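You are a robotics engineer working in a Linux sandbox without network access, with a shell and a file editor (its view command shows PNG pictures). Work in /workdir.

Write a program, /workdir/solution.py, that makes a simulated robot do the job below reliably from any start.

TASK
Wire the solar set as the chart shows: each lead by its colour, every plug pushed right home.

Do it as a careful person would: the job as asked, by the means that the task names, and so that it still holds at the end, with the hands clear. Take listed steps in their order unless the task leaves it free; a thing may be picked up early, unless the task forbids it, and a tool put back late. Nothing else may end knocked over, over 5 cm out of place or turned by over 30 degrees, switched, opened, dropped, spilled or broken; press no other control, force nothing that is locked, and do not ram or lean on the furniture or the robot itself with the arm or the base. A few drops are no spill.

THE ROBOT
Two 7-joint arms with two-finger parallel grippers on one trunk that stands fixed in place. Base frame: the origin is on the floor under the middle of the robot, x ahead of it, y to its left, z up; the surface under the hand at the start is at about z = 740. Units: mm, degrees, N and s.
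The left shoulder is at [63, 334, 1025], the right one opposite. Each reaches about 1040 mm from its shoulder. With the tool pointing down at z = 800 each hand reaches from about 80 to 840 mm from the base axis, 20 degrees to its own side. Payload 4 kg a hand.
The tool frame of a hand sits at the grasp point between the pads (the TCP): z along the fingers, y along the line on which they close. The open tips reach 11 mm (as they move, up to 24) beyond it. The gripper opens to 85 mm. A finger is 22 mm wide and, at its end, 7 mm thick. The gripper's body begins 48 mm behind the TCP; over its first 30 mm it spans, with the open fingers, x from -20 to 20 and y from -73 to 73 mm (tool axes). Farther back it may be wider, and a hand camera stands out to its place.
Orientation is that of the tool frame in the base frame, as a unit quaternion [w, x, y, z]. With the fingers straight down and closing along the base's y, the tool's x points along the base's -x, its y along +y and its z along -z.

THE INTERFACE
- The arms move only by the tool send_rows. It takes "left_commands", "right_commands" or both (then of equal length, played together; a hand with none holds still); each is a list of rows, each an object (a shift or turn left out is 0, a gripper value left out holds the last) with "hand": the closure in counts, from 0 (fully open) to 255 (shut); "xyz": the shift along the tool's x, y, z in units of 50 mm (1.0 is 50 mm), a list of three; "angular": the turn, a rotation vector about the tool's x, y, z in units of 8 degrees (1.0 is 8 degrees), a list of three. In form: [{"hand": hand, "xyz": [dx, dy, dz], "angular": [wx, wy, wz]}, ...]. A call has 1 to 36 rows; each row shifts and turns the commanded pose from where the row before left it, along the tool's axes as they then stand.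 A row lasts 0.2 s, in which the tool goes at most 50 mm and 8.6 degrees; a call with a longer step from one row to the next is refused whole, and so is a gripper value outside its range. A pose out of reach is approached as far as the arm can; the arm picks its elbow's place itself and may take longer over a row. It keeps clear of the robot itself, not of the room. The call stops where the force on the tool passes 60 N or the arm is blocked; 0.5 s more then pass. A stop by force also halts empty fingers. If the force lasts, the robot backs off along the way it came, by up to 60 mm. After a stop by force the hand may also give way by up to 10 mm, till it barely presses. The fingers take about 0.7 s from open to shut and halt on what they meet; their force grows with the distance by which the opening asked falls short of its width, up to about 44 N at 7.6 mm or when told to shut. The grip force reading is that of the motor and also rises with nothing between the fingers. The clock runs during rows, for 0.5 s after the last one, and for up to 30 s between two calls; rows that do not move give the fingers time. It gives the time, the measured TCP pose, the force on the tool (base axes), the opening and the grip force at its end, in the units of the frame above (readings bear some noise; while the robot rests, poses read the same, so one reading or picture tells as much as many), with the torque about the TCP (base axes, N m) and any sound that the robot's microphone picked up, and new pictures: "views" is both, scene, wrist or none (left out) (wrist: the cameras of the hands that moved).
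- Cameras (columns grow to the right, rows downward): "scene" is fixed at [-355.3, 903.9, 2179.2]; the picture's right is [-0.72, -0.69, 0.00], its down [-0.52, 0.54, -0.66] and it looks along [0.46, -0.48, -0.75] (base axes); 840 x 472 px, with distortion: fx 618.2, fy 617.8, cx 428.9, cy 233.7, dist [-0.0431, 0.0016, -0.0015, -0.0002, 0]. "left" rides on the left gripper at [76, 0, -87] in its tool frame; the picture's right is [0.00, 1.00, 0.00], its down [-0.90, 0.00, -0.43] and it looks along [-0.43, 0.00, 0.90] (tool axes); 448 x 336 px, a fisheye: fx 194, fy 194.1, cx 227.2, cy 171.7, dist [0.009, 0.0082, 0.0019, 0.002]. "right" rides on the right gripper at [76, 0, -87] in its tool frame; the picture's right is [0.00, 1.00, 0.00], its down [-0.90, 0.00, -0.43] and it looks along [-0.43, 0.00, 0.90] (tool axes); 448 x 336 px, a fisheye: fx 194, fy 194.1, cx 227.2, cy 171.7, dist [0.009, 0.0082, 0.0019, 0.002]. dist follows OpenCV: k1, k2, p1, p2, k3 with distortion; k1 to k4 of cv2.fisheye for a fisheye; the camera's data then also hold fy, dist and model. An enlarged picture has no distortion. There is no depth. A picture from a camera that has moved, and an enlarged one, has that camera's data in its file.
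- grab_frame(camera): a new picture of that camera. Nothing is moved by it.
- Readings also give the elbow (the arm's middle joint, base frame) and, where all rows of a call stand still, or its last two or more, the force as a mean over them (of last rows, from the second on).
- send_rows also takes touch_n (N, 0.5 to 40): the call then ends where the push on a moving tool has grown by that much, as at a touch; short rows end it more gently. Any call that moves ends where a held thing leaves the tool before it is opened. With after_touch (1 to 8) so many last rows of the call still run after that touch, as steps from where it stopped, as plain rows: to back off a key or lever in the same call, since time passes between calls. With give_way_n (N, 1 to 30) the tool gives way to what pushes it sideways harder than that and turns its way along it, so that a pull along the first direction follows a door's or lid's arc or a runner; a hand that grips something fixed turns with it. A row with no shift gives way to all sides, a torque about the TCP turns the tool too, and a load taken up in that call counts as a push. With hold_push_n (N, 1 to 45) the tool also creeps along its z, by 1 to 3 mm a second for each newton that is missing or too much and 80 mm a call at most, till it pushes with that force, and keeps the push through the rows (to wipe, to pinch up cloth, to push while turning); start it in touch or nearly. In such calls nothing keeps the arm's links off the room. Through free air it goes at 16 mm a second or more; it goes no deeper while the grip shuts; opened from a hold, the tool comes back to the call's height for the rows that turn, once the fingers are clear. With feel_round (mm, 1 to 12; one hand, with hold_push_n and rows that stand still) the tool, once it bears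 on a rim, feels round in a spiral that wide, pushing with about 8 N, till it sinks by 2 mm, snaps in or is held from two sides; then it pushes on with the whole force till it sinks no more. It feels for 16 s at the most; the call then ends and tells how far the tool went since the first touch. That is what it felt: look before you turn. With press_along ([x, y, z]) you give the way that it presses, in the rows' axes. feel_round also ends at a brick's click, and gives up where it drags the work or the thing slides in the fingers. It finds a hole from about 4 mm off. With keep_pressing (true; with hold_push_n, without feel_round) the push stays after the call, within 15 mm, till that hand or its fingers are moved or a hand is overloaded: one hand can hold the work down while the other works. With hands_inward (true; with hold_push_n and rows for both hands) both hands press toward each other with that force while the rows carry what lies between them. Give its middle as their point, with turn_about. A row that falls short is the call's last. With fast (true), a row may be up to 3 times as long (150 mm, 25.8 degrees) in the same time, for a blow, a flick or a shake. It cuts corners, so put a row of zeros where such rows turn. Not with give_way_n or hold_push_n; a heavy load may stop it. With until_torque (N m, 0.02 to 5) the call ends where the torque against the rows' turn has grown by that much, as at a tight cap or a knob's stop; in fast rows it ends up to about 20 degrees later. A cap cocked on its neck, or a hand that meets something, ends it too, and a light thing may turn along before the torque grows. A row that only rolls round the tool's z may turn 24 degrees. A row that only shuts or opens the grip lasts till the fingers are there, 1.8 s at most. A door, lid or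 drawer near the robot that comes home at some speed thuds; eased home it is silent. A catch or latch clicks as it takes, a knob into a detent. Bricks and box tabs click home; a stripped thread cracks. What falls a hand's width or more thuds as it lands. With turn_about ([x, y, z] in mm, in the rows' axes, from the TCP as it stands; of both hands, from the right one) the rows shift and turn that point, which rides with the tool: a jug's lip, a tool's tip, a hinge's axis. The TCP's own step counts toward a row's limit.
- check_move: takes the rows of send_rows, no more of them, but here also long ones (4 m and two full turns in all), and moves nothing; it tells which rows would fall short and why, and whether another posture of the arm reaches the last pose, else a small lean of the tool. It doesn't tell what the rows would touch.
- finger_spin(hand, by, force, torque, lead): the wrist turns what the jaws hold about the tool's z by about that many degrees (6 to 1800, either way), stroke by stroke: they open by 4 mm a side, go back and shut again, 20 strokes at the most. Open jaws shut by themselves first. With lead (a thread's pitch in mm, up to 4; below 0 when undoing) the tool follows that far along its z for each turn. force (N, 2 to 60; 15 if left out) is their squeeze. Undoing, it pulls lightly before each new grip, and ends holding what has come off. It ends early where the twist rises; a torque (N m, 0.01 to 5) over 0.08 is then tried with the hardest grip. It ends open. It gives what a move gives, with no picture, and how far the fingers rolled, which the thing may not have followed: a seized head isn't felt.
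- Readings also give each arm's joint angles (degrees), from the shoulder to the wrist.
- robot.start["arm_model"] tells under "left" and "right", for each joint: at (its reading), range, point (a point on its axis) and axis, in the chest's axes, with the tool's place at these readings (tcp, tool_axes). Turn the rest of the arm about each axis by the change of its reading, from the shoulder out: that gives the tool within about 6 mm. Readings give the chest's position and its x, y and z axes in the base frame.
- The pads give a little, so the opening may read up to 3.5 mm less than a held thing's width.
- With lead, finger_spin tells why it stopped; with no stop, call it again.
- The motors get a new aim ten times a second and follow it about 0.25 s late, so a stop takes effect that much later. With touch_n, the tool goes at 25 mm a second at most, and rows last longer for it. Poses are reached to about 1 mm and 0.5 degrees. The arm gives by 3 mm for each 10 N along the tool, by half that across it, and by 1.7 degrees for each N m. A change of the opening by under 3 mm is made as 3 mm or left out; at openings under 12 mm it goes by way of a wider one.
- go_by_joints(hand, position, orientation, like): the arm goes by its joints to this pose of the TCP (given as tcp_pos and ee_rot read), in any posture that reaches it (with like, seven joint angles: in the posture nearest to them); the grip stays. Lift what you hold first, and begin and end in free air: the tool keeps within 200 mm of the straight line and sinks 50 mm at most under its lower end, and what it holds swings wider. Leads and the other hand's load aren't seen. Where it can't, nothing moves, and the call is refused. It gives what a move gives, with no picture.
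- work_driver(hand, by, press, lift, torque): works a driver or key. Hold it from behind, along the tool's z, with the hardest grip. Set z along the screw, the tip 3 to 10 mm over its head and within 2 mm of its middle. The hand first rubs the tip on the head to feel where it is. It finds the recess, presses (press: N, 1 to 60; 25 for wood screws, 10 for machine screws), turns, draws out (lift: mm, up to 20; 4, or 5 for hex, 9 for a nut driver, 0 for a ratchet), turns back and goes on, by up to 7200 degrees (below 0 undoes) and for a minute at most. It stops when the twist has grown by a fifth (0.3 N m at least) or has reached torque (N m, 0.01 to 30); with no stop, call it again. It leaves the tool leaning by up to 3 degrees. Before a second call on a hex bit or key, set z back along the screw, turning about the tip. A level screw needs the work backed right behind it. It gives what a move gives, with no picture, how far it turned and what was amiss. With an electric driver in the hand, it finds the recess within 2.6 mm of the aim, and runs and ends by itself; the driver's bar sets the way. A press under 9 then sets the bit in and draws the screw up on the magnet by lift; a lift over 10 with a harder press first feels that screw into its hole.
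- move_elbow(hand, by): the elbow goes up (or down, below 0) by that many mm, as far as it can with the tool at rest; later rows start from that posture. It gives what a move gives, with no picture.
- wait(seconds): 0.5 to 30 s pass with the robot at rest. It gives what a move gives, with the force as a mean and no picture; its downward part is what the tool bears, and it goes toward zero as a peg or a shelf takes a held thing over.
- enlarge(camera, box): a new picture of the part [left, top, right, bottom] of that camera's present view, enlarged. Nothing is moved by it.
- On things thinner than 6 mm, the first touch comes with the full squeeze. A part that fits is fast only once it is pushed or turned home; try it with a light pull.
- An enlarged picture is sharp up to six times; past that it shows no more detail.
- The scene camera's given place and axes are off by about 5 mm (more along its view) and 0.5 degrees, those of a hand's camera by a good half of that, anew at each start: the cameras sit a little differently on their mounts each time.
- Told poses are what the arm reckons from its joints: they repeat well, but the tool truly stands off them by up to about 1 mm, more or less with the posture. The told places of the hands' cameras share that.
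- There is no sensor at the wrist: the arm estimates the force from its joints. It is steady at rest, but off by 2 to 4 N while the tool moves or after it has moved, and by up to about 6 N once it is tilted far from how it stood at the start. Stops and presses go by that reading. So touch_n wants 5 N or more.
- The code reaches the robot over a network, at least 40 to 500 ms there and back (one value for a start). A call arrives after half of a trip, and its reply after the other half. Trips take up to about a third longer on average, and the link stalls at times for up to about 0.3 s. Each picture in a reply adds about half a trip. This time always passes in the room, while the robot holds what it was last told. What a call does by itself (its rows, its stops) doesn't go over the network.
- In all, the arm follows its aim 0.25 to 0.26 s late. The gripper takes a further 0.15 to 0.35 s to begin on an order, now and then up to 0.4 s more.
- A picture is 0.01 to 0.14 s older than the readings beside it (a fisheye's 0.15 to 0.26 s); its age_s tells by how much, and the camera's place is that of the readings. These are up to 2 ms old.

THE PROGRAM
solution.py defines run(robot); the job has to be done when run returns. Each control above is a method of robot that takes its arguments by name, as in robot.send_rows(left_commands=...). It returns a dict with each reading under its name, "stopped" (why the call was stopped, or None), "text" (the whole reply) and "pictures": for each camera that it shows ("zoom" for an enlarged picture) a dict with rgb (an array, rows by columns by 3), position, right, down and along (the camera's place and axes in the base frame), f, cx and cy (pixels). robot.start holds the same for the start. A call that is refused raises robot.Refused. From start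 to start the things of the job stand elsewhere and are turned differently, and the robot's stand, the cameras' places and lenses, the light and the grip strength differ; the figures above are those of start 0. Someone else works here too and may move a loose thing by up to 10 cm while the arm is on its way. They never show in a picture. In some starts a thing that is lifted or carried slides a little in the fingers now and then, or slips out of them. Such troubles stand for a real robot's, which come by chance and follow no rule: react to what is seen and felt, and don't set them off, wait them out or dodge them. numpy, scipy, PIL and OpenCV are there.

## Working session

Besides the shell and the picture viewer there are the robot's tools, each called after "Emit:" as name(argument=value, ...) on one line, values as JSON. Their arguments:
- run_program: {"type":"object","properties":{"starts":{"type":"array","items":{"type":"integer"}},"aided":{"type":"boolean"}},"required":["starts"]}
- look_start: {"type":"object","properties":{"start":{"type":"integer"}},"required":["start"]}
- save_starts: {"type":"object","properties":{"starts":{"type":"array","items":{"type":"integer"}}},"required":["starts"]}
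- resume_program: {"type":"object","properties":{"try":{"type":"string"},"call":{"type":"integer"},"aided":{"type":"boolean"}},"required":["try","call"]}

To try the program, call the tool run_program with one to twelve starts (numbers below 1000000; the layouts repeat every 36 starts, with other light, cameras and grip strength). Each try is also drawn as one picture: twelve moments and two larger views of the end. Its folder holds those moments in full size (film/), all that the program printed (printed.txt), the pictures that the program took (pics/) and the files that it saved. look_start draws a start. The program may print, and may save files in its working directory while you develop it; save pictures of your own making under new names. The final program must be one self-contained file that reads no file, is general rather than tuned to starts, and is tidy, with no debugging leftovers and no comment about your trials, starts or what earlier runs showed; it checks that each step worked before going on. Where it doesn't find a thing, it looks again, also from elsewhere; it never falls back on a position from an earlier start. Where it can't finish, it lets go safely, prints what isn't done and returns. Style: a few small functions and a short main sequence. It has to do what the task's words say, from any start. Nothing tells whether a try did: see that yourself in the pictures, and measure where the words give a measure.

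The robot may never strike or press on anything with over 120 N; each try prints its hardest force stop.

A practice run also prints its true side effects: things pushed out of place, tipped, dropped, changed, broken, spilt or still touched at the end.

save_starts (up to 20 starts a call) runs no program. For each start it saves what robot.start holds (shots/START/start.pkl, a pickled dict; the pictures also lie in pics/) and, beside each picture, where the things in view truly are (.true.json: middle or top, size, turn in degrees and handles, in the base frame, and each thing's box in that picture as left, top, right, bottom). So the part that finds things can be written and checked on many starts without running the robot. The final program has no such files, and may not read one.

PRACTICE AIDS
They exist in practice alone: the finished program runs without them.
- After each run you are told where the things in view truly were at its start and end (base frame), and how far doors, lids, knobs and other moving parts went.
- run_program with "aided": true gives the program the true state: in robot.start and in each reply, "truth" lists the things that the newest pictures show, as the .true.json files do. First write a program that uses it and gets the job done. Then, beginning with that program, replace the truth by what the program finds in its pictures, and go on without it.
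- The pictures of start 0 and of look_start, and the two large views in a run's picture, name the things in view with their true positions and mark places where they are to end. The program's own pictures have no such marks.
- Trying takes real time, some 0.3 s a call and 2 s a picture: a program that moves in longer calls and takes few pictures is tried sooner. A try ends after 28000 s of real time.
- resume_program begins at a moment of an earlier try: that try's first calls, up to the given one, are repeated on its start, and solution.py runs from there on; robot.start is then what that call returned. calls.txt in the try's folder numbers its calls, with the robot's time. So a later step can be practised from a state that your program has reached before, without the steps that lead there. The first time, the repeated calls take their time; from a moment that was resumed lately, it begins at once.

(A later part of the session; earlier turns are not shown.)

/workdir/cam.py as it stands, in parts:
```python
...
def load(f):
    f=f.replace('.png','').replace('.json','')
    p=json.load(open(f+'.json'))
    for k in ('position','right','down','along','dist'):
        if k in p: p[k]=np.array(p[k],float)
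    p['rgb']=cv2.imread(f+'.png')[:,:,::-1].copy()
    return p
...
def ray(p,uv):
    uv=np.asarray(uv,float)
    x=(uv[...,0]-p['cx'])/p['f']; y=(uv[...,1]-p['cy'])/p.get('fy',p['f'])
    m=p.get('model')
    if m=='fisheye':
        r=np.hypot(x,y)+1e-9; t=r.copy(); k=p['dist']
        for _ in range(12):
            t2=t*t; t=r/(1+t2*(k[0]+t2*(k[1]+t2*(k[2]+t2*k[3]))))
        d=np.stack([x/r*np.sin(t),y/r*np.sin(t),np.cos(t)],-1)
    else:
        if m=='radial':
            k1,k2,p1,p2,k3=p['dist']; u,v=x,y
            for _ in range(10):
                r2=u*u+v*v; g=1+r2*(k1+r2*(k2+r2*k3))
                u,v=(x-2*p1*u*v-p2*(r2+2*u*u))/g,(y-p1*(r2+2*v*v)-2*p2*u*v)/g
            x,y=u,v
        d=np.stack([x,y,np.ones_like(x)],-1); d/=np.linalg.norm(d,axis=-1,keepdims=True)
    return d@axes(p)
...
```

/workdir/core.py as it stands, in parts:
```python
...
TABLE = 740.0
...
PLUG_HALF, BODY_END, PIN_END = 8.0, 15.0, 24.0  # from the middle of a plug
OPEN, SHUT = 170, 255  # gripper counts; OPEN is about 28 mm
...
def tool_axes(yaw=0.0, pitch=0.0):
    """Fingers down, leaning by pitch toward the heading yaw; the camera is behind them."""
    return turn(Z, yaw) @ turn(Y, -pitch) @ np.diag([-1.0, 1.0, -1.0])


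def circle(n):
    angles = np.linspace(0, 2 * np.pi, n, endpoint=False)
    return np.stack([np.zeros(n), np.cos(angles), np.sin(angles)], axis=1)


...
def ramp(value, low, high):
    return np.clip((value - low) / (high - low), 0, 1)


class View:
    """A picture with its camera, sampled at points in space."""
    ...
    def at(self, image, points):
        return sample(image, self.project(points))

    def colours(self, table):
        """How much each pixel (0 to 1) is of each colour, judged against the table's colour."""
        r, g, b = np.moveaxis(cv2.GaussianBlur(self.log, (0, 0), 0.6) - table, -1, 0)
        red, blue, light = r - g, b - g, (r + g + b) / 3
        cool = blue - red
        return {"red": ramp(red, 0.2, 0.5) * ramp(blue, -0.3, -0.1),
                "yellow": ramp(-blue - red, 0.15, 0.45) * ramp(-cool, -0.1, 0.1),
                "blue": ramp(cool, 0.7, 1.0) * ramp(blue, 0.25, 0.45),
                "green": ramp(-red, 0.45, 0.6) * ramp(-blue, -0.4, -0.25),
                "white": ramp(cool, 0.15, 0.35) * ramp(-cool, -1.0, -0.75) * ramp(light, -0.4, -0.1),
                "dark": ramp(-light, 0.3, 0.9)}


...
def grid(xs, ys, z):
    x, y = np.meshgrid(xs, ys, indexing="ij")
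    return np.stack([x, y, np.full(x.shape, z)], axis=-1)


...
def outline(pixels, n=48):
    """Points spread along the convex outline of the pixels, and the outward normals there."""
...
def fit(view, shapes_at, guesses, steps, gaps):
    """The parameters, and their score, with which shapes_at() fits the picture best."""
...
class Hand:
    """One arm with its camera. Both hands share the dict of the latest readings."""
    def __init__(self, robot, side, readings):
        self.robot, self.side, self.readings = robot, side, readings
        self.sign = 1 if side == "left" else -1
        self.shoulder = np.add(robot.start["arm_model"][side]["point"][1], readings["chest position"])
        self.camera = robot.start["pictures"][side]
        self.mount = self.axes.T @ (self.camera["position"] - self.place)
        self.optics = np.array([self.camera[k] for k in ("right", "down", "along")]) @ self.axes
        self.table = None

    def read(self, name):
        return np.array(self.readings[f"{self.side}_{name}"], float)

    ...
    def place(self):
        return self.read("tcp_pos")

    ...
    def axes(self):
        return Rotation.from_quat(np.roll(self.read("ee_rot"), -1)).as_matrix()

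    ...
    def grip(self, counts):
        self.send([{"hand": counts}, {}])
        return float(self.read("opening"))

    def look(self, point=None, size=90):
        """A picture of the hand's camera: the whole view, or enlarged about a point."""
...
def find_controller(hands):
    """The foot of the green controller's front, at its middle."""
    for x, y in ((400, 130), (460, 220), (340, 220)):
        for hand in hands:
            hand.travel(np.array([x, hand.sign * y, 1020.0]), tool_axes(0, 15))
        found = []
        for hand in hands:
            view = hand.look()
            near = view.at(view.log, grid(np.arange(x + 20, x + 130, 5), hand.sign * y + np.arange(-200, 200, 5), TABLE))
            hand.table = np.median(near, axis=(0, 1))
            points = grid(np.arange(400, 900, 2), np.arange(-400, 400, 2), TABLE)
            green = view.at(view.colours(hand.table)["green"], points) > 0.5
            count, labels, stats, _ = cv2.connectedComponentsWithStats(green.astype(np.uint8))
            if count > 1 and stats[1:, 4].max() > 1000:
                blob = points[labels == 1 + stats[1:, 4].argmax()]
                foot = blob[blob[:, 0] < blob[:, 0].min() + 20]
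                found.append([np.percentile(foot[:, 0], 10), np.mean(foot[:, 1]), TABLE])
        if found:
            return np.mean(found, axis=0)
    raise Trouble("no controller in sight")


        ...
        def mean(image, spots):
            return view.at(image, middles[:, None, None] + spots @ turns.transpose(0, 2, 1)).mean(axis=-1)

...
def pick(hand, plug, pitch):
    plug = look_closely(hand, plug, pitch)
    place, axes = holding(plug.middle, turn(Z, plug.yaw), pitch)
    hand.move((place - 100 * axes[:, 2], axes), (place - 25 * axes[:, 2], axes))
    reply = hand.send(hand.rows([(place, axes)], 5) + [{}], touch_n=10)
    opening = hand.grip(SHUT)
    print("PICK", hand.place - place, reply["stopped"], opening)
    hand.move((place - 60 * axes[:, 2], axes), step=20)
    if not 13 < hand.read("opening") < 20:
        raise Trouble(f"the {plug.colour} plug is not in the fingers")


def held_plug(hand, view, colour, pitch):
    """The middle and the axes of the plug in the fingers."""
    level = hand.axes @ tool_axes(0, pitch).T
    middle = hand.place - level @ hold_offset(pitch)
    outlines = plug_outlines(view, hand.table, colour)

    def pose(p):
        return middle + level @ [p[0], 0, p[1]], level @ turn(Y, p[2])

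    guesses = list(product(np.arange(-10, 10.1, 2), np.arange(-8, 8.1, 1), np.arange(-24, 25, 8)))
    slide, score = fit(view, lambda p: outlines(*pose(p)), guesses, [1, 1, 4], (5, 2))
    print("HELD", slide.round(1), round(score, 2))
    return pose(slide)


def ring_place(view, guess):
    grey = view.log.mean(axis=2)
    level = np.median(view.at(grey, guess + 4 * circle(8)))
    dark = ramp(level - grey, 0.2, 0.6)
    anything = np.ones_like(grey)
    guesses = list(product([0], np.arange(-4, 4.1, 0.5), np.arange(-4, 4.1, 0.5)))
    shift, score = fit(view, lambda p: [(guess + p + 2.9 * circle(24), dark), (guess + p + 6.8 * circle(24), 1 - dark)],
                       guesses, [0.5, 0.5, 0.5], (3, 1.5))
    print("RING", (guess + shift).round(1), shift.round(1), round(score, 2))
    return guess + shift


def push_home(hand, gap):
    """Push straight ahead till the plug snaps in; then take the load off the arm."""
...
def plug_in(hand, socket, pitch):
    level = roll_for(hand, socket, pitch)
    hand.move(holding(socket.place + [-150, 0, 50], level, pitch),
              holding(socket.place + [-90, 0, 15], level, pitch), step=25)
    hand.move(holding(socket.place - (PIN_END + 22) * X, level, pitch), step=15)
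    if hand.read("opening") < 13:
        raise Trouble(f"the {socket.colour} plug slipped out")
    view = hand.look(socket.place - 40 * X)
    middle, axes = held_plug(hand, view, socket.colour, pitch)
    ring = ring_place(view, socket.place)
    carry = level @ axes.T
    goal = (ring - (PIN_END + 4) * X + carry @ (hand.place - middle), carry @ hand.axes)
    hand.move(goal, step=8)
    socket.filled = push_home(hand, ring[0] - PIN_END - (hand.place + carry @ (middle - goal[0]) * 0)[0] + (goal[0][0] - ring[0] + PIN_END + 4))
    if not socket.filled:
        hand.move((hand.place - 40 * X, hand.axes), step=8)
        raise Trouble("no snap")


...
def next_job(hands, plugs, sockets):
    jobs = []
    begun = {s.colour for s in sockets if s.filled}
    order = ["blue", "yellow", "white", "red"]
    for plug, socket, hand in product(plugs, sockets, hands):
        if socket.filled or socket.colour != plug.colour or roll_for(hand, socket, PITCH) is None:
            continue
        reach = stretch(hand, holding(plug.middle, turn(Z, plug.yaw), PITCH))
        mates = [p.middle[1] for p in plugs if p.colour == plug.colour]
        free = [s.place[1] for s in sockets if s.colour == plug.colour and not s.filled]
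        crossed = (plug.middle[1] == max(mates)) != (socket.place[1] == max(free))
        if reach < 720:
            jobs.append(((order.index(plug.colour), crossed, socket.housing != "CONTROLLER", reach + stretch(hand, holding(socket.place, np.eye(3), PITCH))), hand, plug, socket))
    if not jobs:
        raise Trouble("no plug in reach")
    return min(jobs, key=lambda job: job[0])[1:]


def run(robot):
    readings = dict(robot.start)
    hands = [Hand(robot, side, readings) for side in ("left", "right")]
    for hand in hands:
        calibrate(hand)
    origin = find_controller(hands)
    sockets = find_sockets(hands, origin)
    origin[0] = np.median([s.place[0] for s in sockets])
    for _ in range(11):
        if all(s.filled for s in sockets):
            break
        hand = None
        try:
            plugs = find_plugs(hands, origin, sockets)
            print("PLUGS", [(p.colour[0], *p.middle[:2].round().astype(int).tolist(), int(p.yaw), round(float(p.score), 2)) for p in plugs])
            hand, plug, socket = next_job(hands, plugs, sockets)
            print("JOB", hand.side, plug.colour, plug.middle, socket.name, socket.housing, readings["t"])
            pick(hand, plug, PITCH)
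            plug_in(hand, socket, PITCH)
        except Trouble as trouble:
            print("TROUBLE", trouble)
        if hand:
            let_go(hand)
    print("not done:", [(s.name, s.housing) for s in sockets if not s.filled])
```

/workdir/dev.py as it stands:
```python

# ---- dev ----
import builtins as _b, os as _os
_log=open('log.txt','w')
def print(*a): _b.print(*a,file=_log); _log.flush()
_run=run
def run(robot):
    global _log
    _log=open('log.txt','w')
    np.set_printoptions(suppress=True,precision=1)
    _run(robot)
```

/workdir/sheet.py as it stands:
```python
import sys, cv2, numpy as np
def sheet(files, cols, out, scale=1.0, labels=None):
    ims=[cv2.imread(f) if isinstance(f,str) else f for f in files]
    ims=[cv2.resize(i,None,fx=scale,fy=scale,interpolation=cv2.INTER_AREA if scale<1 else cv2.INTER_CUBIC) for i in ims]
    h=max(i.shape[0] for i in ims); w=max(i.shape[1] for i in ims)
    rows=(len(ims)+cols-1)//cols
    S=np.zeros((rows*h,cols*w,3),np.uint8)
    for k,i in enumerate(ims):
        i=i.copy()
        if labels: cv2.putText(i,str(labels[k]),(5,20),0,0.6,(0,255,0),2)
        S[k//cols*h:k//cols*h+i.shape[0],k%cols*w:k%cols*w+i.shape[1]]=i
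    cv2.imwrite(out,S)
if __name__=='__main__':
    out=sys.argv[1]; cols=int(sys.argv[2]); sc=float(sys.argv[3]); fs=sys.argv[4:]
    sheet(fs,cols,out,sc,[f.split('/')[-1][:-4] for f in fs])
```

View /workdir/tmp/a.png

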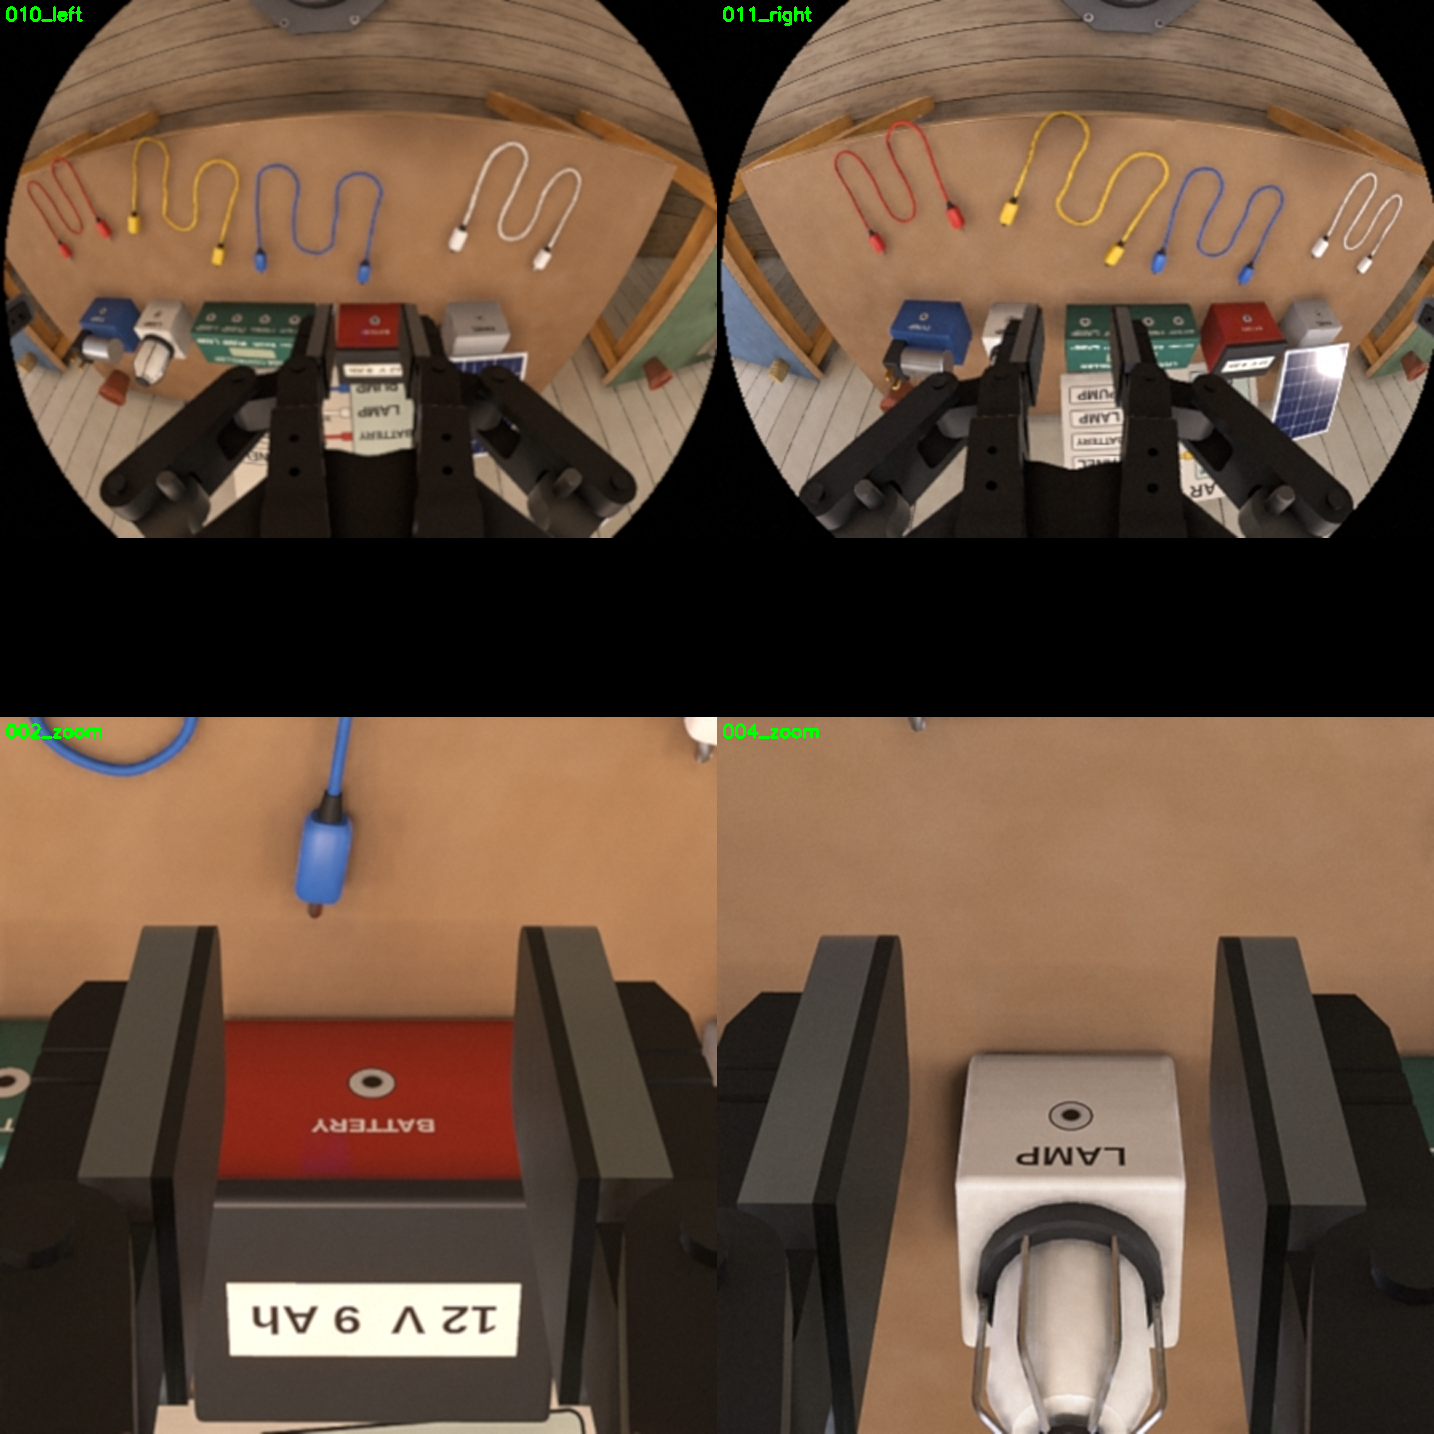

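```bash
cd /workdir && cat > tmp/green.py <<'E'
import sys; sys.path.insert(0,'/workdir')
import numpy as np, cv2, glob, pickle
from cam import *
import core
from core import *
known={0:(605,100),1:(655,-50),2:(605,50),6:(555,0),9:(705,50),11:(555,50)}
for s,(fx,yc) in known.items():
    for f in sorted(glob.glob(f'runs/007_start{s}/pics/*_left.png')+glob.glob(f'runs/007_start{s}/pics/*_right.png'))[2:6]:
        p=load(f); v=View(p,p['position'])
        t=np.median(v.at(v.log,grid(np.arange(fx-200,fx-20,5),p['position'][1]+np.arange(-150,150,5),740)),axis=(0,1))
        pts=np.array([[fx,yc+y,z] for y in np.arange(-90,91,10) for z in (748,755,762)])
        c=v.at(v.log,pts)-t
        r,g,b=c.T
        print(s,f[-13:],p['position'].round(),'R/G',np.percentile(r-g,[20,50,80]).round(2),'B/G',np.percentile(b-g,[20,50,80]).round(2),'L',np.median(c.mean(1)).round(2))
p=load('runs/010_start1/pics/010_left.png'); v=View(p,p['position'])
E
python3 tmp/green.py
```

```text
0 /001_left.png [334. 422. 966.] R/G [-0.5  -0.47 -0.42] B/G [0.1  0.12 0.13] L -0.77
0 001_right.png [336. -59. 965.] R/G [-0.56 -0.54 -0.52] B/G [0.12 0.14 0.16] L -0.85
0 /004_left.png [336. 180. 966.] R/G [-0.56 -0.54 -0.53] B/G [0.1  0.12 0.14] L -0.88
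0 004_right.png [ 336. -320.  966.] R/G [-0.47 -0.44 -0.4 ] B/G [0.09 0.11 0.14] L -0.75
1 /001_left.png [334. 420. 966.] R/G [-0.46 -0.44 -0.39] B/G [0.09 0.1  0.12] L -0.8
1 001_right.png [333. -60. 966.] R/G [-0.56 -0.55 -0.53] B/G [0.11 0.12 0.13] L -0.91
1 /004_left.png [334. 179. 965.] R/G [-0.52 -0.5  -0.48] B/G [0.1  0.11 0.12] L -0.9
1 004_right.png [ 333. -320.  966.] R/G [-0.52 -0.5  -0.45] B/G [0.09 0.11 0.12] L -0.91
2 /001_left.png [334. 421. 966.] R/G [-0.48 -0.45 -0.4 ] B/G [0.08 0.11 0.13] L -0.78
2 001_right.png [336. -60. 966.] R/G [-0.56 -0.54 -0.52] B/G [0.11 0.14 0.16] L -0.88
2 /004_left.png [335. 180. 966.] R/G [-0.55 -0.53 -0.51] B/G [0.1  0.11 0.13] L -0.87
2 004_right.png [ 336. -320.  965.] R/G [-0.48 -0.43 -0.3 ] B/G [0.05 0.1  0.13] L -0.83
6 /001_left.png [334. 421. 966.] R/G [-0.48 -0.44 -0.39] B/G [0.11 0.12 0.14] L -0.66
6 001_right.png [335. -59. 966.] R/G [-0.64 -0.62 -0.42] B/G [0.11 0.14 0.16] L -0.78
6 /004_left.png [334. 181. 966.] R/G [-0.6  -0.59 -0.53] B/G [0.11 0.13 0.13] L -0.78
6 004_right.png [ 336. -320.  965.] R/G [-0.53 -0.45 -0.24] B/G [0.07 0.11 0.12] L -0.74
9 /001_left.png [334. 420. 966.] R/G [-0.58 -0.55 -0.48] B/G [0.11 0.13 0.14] L -0.75
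9 001_right.png [333. -59. 966.] R/G [-0.61 -0.58 -0.53] B/G [0.14 0.16 0.17] L -0.84
9 /004_left.png [334. 180. 965.] R/G [-0.61 -0.57 -0.51] B/G [0.09 0.11 0.13] L -0.81
9 004_right.png [ 332. -319.  965.] R/G [-0.58 -0.55 -0.52] B/G [0.12 0.13 0.16] L -0.91
11 /001_left.png [334. 421. 967.] R/G [-0.48 -0.43 -0.34] B/G [0.08 0.11 0.13] L -0.72
11 001_right.png [334. -59. 966.] R/G [-0.58 -0.57 -0.55] B/G [0.13 0.15 0.18] L -0.79
11 /004_left.png [332. 180. 966.] R/G [-0.59 -0.55 -0.47] B/G [0.1  0.12 0.14] L -0.82
11 004_right.png [ 335. -320.  965.] R/G [-0.49 -0.43 -0.37] B/G [0.1  0.11 0.13] L -0.74
```

```bash
cd /workdir && python3 - <<'E'
import re
s=open('core.py').read()
s=s.replace('''"green": ramp(-red, 0.45, 0.6) * ramp(-blue, -0.4, -0.25),''','''"green": ramp(-blue - red, 0.15, 0.3) * ramp(cool, 0.3, 0.45),''')
s=s.replace('''push_home(hand, ring[0] - PIN_END - (hand.place + carry @ (middle - goal[0]) * 0)[0] + (goal[0][0] - ring[0] + PIN_END + 4))''','''push_home(hand, 4 + goal[0][0] - hand.place[0])''')
open('core.py','w').write(s)
E
cat > tmp/t1.py <<'E'
import sys; sys.path.insert(0,'/workdir')
import numpy as np, cv2, glob
from cam import load
from core import *
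from sheet import sheet
out=[]
for f in ('runs/010_start1/pics/010_left.png','runs/010_start1/pics/011_right.png'):
    p=load(f); v=View(p,p['position'])
    t=np.median(v.at(v.log,grid(np.arange(420,530,5),p['position'][1]+np.arange(-200,200,5),740)),axis=(0,1))
    c=v.colours(t)
    points = grid(np.arange(400, 900, 2), np.arange(-400, 400, 2), TABLE)
    green = v.at(c["green"], points) > 0.5
    count, labels, stats, _ = cv2.connectedComponentsWithStats(green.astype(np.uint8))
    blob = points[labels == 1 + stats[1:, 4].argmax()]
    foot = blob[blob[:, 0] < blob[:, 0].min() + 20]
    print(stats[1:,4].max(),np.percentile(foot[:, 0], 10), np.mean(foot[:, 1]))
    for k in ('green','white','blue'): out.append(cv2.cvtColor((c[k]*255).astype(np.uint8),8))
sheet(out,3,'tmp/a.png')
# outline normal sign
pts,n=outline(np.array([[0,0],[10,0],[10,10],[0,10.]]),8); print(pts,n)
E
python3 tmp/t1.py
```

```text
7432 666.0 -55.389583333333334
3768 664.0 -1.2395604395604396
[[ 2.5  0. ]
 [ 7.5  0. ]
 [10.   2.5]
 [10.   7.5]
 [ 7.5 10. ]
 [ 2.5 10. ]
 [ 0.   7.5]
 [ 0.   2.5]] [[ 0. -1.]
 [ 0. -1.]
 [ 1. -0.]
 [ 1. -0.]
 [ 0.  1.]
 [ 0.  1.]
 [-1. -0.]
 [-1. -0.]]
```

View /workdir/tmp/a.png

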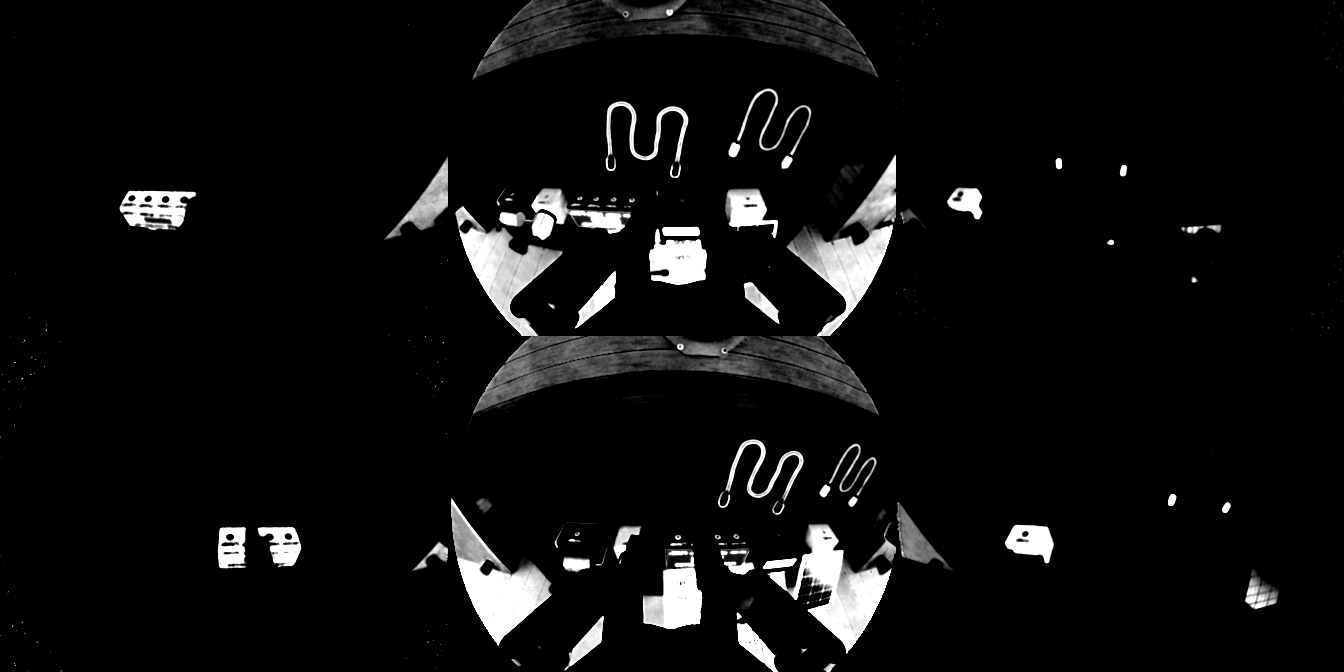

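```bash
cd /workdir && python3 - <<'E'
s=open('core.py').read()
s=s.replace('''1020.0]), tool_axes(0, 15))''','''1020.0]), tool_axes(0, 28))''')
s=s.replace('''found.append([np.percentile(foot[:, 0], 10), np.mean(foot[:, 1]), TABLE])''','''found.append([np.percentile(foot[:, 0], 10) - 8, np.mean(foot[:, 1]), TABLE])''')
open('core.py','w').write(s)
E
cat core.py dev.py > solution.py
```

```text
(no output)
```

Emit:
run_program(starts=[1])

```text
start 1: the program ran to its end; ended at 703 s after 475 calls; force stops 0; side effects: none; picture: runs/011_start1/film.png
truly, at the start (base frame, mm): yellow lead middle [444.0, -115.0, 743.0]; yellow plug middle [552.0, -84.0, 748.0], turned -116.0 degrees; yellow plug middle [487.0, -219.0, 748.0], turned -116.0 degrees; red lead middle [429.0, -386.0, 743.0]; red plug middle [492.0, -293.0, 748.0], turned -76.0 degrees; red plug middle [528.0, -439.0, 748.0], turned -76.0 degrees; white lead middle [462.0, 347.0, 743.0]; white plug middle [560.0, 403.0, 748.0], turned -102.0 degrees; white plug middle [528.0, 256.0, 748.0], turned -102.0 degrees; blue lead middle [492.0, 67.0, 743.0]; blue plug middle [586.0, 129.0, 748.0], turned -98.0 degrees; blue plug middle [564.0, -20.0, 748.0], turned -98.0 degrees
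truly, at the end (base frame, mm): yellow lead middle [445.0, -123.0, 743.0]; yellow plug middle [558.0, -104.0, 748.0], turned -122.0 degrees; yellow plug middle [487.0, -219.0, 748.0], turned -115.0 degrees; red lead middle [429.0, -386.0, 743.0]; red plug middle [492.0, -293.0, 748.0], turned -76.0 degrees; red plug middle [528.0, -439.0, 748.0], turned -76.0 degrees; white lead middle [462.0, 347.0, 743.0]; white plug middle [560.0, 403.0, 748.0], turned -102.0 degrees; white plug middle [528.0, 256.0, 748.0], turned -102.0 degrees; blue lead middle [511.0, -100.0, 748.0]; blue plug middle [579.0, -178.0, 748.0], turned 63.0 degrees; blue plug middle [589.0, -69.0, 748.0], turned 76.0 degrees
```

```bash
cd /workdir && cat runs/011_start1/log.txt | cut -c1-260 | head -90
```

```text
CAL left 14.05 [ 74.9  -1.4 -88.3] 0.69
CAL right 14.45 [ 77.2   1.1 -87.7] 0.73
RINGS [658. -53. 740.] [([656.0, 309.7, 780.0], 'pale'), ([656.0, 143.9, 780.0], 'red'), ([656.0, 22.4, 780.0], 'green'), ([656.0, -25.1, 780.0], 'green'), ([656.0, -72.1, 780.0], 'green'), ([655.0, -122.7, 780.0], 'green'), ([655.0, -236.2, 780.0], 'pale'), (
PLUGS [('r', 528, -440, 15, 1.57), ('y', 488, -219, -22, 1.55), ('b', 589, 128, -7, 1.53), ('y', 552, -87, -30, 1.5), ('w', 564, 401, -15, 1.49), ('r', 492, -293, 15, 1.49), ('w', 532, 255, -15, 1.46), ('b', 564, -25, -15, 1.32)]
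JOB left blue [589.  127.7 748. ] PUMP CONTROLLER 48.5
CLOSE [590.1 128.7 748. ] -7.7 0.65 1.6
PICK [-0.  -0.8  0.2] None 15.7
HELD [ 2.3 -3.2  0.8] 0.61
RING [635.  -73.7 788.6] [-21.   -1.6   8.6] 0.96
   push 0.3 8.1 False [ 0.9 -0.8] [0.  0.9]
   push -1.0 11.9 False [ 0.2 -0.7] [-0.3  0.7]
   push -0.1 15.8 False [ 0.5 -1. ] [-0.6  0.3]
   push 0.7 19.8 False [ 0.7 -0.5] [-0.6  0.2]
   push 0.3 24.3 False [ 0.1 -0.5] [-1.6 -0.1]
   push 2.5 26.6 False [-0.1 -1. ] [0.  0.8]
   push 7.2 26.7 False [-0.8 -1.6] [0.9 1.7]
   push 13.8 26.9 False [-1.3 -1.7] [2.6 3.8]
   push 20.2 26.9 False [-2.3 -2.4] [4.7 5.2]
TROUBLE no snap
PLUGS [('y', 488, -219, -22, 1.56), ('r', 528, -440, 15, 1.55), ('w', 564, 403, -7, 1.51), ('r', 492, -294, 15, 1.5), ('w', 532, 256, -15, 1.49), ('b', 570, -31, 0, 1.38), ('b', 593, -72, 15, 1.3), ('y', 552, -88, -30, 1.12)]
JOB right blue [570.5 -31.  748. ] PUMP CONTROLLER 107.7
CLOSE [567.3 -31.4 748. ] 2.0 0.65 1.6
PICK [-0.1  0.7  1.5] None 15.7
HELD [ 16.2 -11.3  15.4] 0.33
RING [629.5 -74.8 790.6] [-26.5  -2.6  10.6] 0.62
   push 1.3 7.8 False [-0.2 -0.3] [ 0.2 -0.3]
   push 0.0 12.3 False [-0.6  0.6] [0.  0.8]
   push 0.6 15.9 False [-0.7 -0.3] [-0.2 -0.1]
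   push 1.9 20.0 False [-0.6 -0.2] [ 0.1 -0.5]
   push 1.4 23.7 False [-0.6  0.3] [-0.3  0.5]
   push 2.1 28.3 False [-0.8  0.2] [-0.9  0.5]
   push 2.4 32.2 False [-0.4  0.3] [-0.6 -1.1]
   push 2.1 36.0 False [-0.1  0.3] [-0.8 -1. ]
   push 4.8 38.9 False [-0.3 -0.1] [-0.4 -0.3]
TROUBLE no snap
PLUGS [('r', 528, -440, 15, 1.58), ('y', 488, -220, -22, 1.55), ('w', 564, 399, -15, 1.52), ('w', 532, 255, -15, 1.52), ('r', 492, -294, 15, 1.47), ('b', 603, -78, 0, 1.25), ('y', 552, -89, -30, 0.89)]
JOB right blue [603.  -77.7 748. ] PUMP CONTROLLER 170.9
CLOSE [605.5 -77.6 748. ] 2.1 0.32 1.5
PICK [0.7 1.  3.9] None 15.9
HELD [ 2.6  3.8 -8.2] 0.4
RING [630.  -74.4 790.6] [-26.   -2.3  10.6] 0.48
   push 0.4 7.5 False [-0.8  0.1] [0.4 0.2]
   push 0.9 11.7 False [-0.4  0. ] [ 0.2 -0.2]
   push 1.5 15.2 False [-0.9  0. ] [-0.2 -0.5]
   push 1.5 19.7 False [-0.7 -0.6] [-0.8  0.1]
   push 1.0 23.6 False [-0.2 -0.1] [-0.6  0.9]
   push 7.9 24.1 False [-0.2  0.1] [-1.2  2.4]
   push 15.2 24.2 False [ 0.1 -0.2] [-2.4  4. ]
   push 21.3 24.5 False [ 0.9 -0.8] [-4.3  5.5]
   push 27.1 24.7 False [ 1.2 -1.3] [-5.4  6.3]
TROUBLE no snap
PLUGS [('r', 528, -440, 15, 1.58), ('y', 488, -221, -22, 1.55), ('w', 564, 400, -15, 1.54), ('w', 532, 254, -15, 1.52), ('r', 492, -294, 15, 1.5), ('b', 603, -116, 0, 1.45), ('b', 595, -69, 0, 1.45), ('y', 540, -88, -22, 1.13)]
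JOB right blue [595.  -69.4 748. ] PUMP CONTROLLER 232.7
CLOSE [595.3 -66.8 748. ] 5.3 0.63 1.59
PICK [1.1 0.4 2. ] None 15.9
HELD [12.1 -3.5 -0.7] 0.47
RING [631.5 -74.5 790.2] [-24.5  -2.3  10.2] 0.81
   push -0.4 8.2 False [ 1.1 -0.2] [6.9 0. ]
   push 0.0 12.0 False [ 0.7 -0.6] [ 0.7 -0.6]
   push -1.1 15.6 False [ 0.9 -0.4] [0.8 0.2]
   push -0.8 20.1 False [ 0.  -0.4] [-0.1  0.2]
   push -0.1 23.3 False [ 0.7 -1.4] [1.4 1.3]
   push 1.3 27.5 False [ 0.9 -0.8] [3.1 0.2]
   push 6.1 28.1 False [ 1.7 -0.7] [1.1 1.7]
   push 13.5 28.3 False [ 2.1 -0.7] [-0.7  3.9]
   push 19.7 28.9 False [ 2.8 -1. ] [-1.   5.2]
TROUBLE no snap
PLUGS [('r', 529, -440, 15, 1.56), ('y', 488, -220, -22, 1.54), ('w', 564, 401, -15, 1.54), ('r', 492, -295, 15, 1.49), ('w', 532, 255, -15, 1.47), ('b', 604, -136, -15, 1.41), ('b', 592, -50, 7, 1.31), ('y', 542, -79, -30, 0.97)]
JOB right blue [592.5 -49.6 748. ] PUMP CONTROLLER 295.3
CLOSE [592.2 -47.1 748. ] 10.8 0.72 1.6
PICK [ 0.4 -0.   0.1] None 15.7
HELD [ 14.4 -10.3   3.2] 0.35
RING [632.4 -74.7 789.5] [-23.6  -2.6   9.5] 0.94
   push 1.1 7.3 False [-0.1 -0.1] [ 0.  -0.7]
   push 0.1 11.8 False [-0.5  0.4] [-0.2 -1.5]
   push 1.2 15.4 False [-0.8  0.6] [-0.2 -0.2]
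   push 1.2 19.8 False [-0.5  0.7] [-0.7 -0.9]
   push 1.4 23.7 False [-0.5  1. ] [-0.7  0.2]
   push -0.3 28.2 False [-0.2  0.8] [ 0.  -0.3]
   push -0.4 31.6 False [-0.6  1. ] [-0.1 -1.2]
   push -0.6 35.8 False [-0.4  1.2] [-0.9 -0.1]
   push 3.9 38.2 False [-0.3  1.4] [-0.1  0.5]
TROUBLE no snap
PLUGS [('r', 528, -439, 15, 1.58), ('b', 578, -153, -30, 1.55), ('w', 532, 256, -15, 1.54), ('w', 562, 400, -15, 1.54), ('y', 488, -218, -22, 1.54), ('r', 492, -294, 15, 1.51), ('b', 604, -67, -7, 1.4), ('y', 540, -81, -22, 1.08)]
JOB right blue [603.5 -67.3 748. ] PUMP CONTROLLER 355.6
CLOSE [603.3 -66.6 748. ] -7.4 0.75 1.6
PICK [0.7 0.1 0.3] None 15.7
HELD [ 14.6 -11.2   5.3] 0.45
RING [632.5 -74.8 789.8] [-23.5  -2.6   9.8] 0.93
   push 0.4 7.7 False [-0.2 -0.1] [-0.4 -0.2]
```

```bash
cd /workdir && ls runs/011_start1/pics/*.png | sed 's/.*\///' | tr '\n' ' ' | cut -c1-900; df -h /workdir | tail -1; nproc
```

```text
000_left.png 000_right.png 000_scene.png 002_zoom.png 004_zoom.png 010_left.png 011_right.png 014_zoom.png 018_zoom.png 024_zoom.png 027_zoom.png 033_left.png 037_left.png 043_right.png 047_right.png 053_zoom.png 062_zoom.png 083_left.png 086_left.png 093_right.png 097_right.png 104_zoom.png 112_zoom.png 133_left.png 136_left.png 142_right.png 146_right.png 153_zoom.png 163_zoom.png 182_left.png 185_left.png 191_right.png 194_right.png 200_zoom.png 207_zoom.png 227_left.png 231_left.png 236_right.png 239_right.png 245_zoom.png 252_zoom.png 271_left.png 274_left.png 279_right.png 283_right.png 288_zoom.png 295_zoom.png 314_left.png 317_left.png 322_right.png 325_right.png 332_zoom.png 339_zoom.png 357_left.png 360_left.png 366_right.png 369_right.png 374_zoom.png 381_zoom.png 399_left.png 403_left.png 408_right.png 411_right.png 416_zoom.png 424_zoom.png 443_left.png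 446_left.png 451_righ
/dev/vda        252G  1.7G   80G   3% /
2
```

```bash
cd /workdir/runs/011_start1/pics && python3 ../../../sheet.py ../../../tmp/a.png 3 1.0 053_zoom.png 062_zoom.png 104_zoom.png 112_zoom.png 153_zoom.png 163_zoom.png 252_zoom.png 295_zoom.png 133_left.png
```

```text
(no output)
```

View /workdir/tmp/a.png

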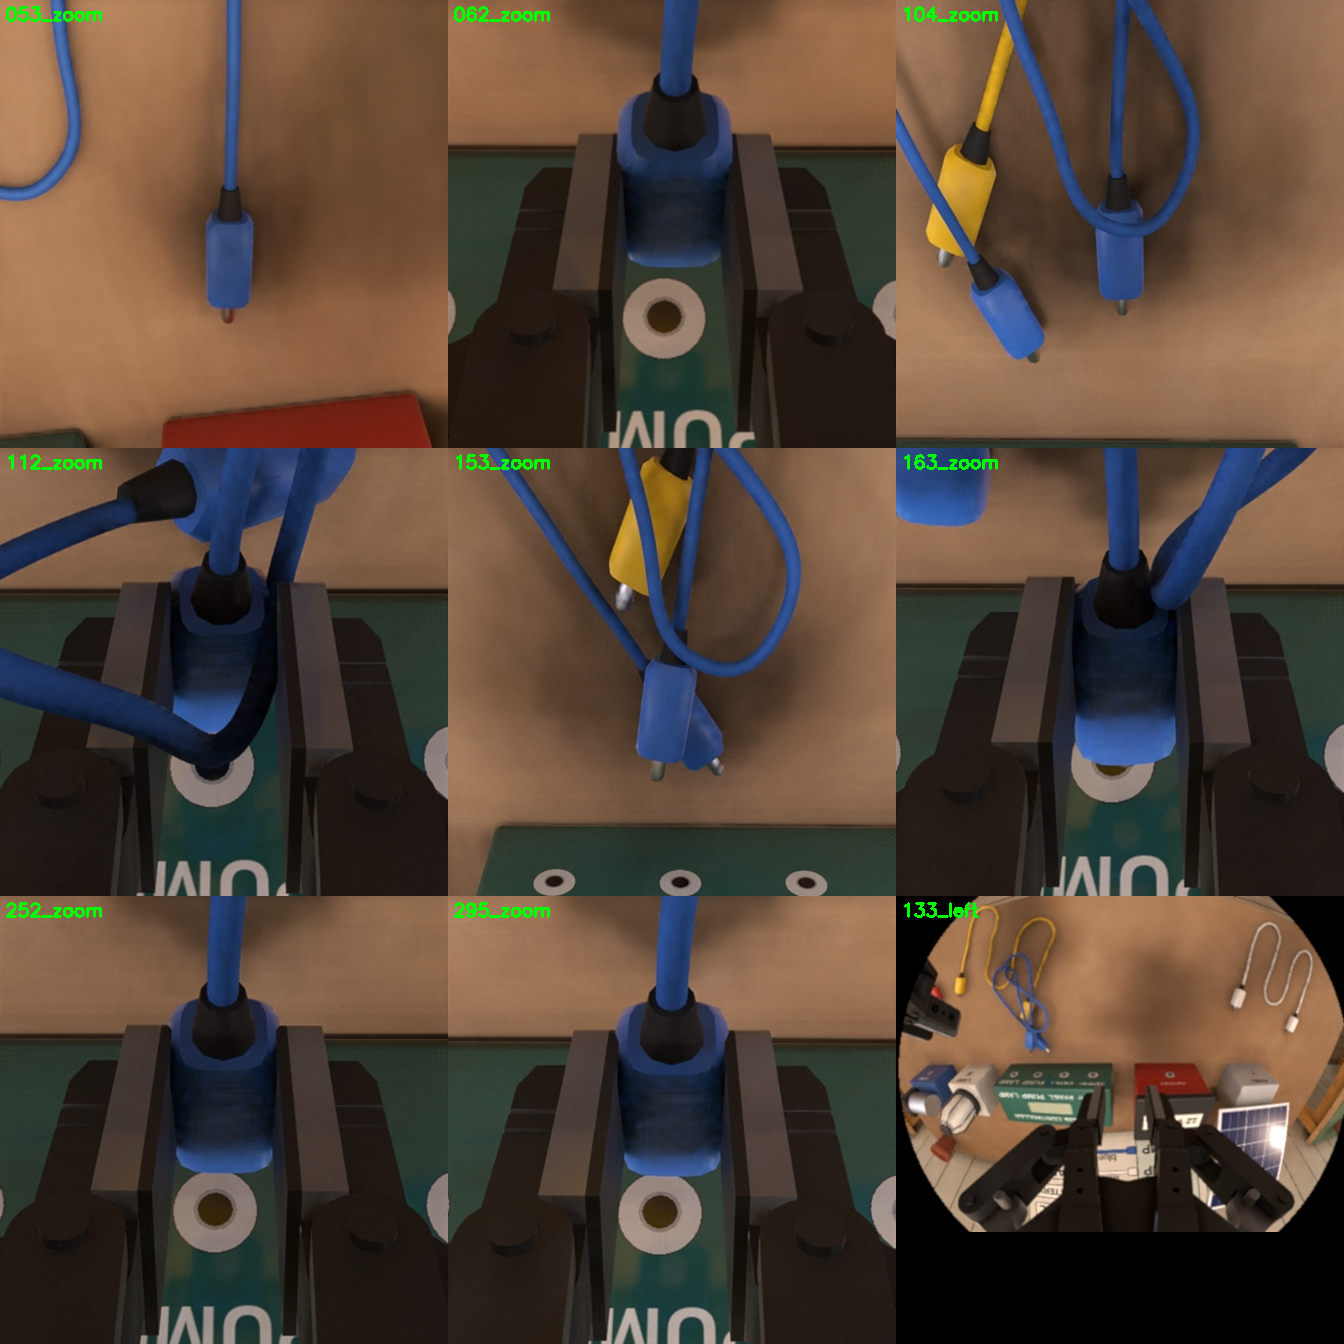

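```bash
cd /workdir && python3 - <<'E'
import pickle, numpy as np
d=pickle.load(open('shots/1/start.pkl','rb'))
print(d['arm_model']['left'].keys()); print(d['arm_model']['left']['range'])
s=open('core.py').read()
s=s.replace('''    guesses = list(product([0], np.arange(-4, 4.1, 0.5), np.arange(-4, 4.1, 0.5)))
    shift, score = fit(view, lambda p: [(guess + p + 2.9 * circle(24), dark), (guess + p + 6.8 * circle(24), 1 - dark)],
                       guesses, [0.5, 0.5, 0.5], (3, 1.5))
''','''    guesses = list(product(np.arange(-5, 5.1, 0.5), np.arange(-4, 4.1, 0.5)))
    shift, score = fit(view, lambda p: [(guess + [0, *p] + 3.2 * circle(24), dark), (guess + [0, *p] + 7.8 * circle(24), 1 - dark)],
                       guesses, [0.5, 0.5], (3, 1.5))
    shift = np.array([0, *shift])
''')
s=s.replace('''    return guess + shift

''','''    return guess + shift * Y

''')
s=s.replace('''    return pose(slide)''','''    return pose(slide * 0)''')
s=s.replace('''socket.housing != "CONTROLLER", reach''','''socket.housing == "CONTROLLER", reach''')
s=s.replace('''    opening = hand.grip(SHUT)
''','''    opening = hand.grip(SHUT)
    hand.look(plug.middle + 10 * axes[:, 0], 110)
''')
s=s.replace('''    view = hand.look(socket.place - 40 * X)
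''','''    view = hand.look(socket.place - 46 * X + 10 * hand.axes[:, 0], 110)
''')
s=s.replace('''    origin[0] = np.median([s.place[0] for s in sockets])
''','''    origin[0] = np.median([s.place[0] for s in sockets])
    for socket in sockets:
        socket.place[0] = origin[0]
''')
s=s.replace('for _ in range(11):','for _ in range(10):')
open('core.py','w').write(s)
E
cat > dev.py <<'E'


# ---- dev ----
import builtins as _b, pickle as _pk, sys as _sys, traceback as _tb
_S = {}
def print(*a): _b.print(*a, file=_S['log']); _S['log'].flush()
class _Robot:
    def __init__(self, robot):
        self._r = robot; self.start = robot.start; self.Refused = robot.Refused; self.n = 0; self.last = None
    def __getattr__(self, name):
        f = getattr(self._r, name)
        def call(**k):
            self.n += 1
            r = f(**k); self.last = r
            return r
        return call
_look = Hand.look
def _look2(self, *a, **k):
    v = _look(self, *a, **k)
    r = self.robot
    _S['views'].append(dict(n=r.n, who=_sys._getframe(1).f_code.co_name, side=self.side, position=v.position, place=self.place, axes=self.axes,
        opening=float(self.read('opening')), table=self.table, data={k: x for k, x in v.data.items() if k != 'rgb'}, truth=r.last.get('truth'), mount=self.mount))
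    _pk.dump(_S['views'], open('views.pkl', 'wb'))
    return v
Hand.look = _look2
_run = run
def run(robot):
    _S['log'] = open('log.txt', 'w'); _S['views'] = []
    np.set_printoptions(suppress=True, precision=1)
    _S['robot'] = _Robot(robot)
    _run(_S['robot'])
E
cat core.py dev.py > solution.py
```

```text
dict_keys(['at', 'range', 'point', 'axis', 'slides', 'tcp', 'tool_axes'])
[[-175.0, 175.0], [-126.0, 126.0], [-175.0, 175.0], [2.0, 145.0], [-175.0, 175.0], [-117.0, 117.0], [-175.0, 175.0]]
```

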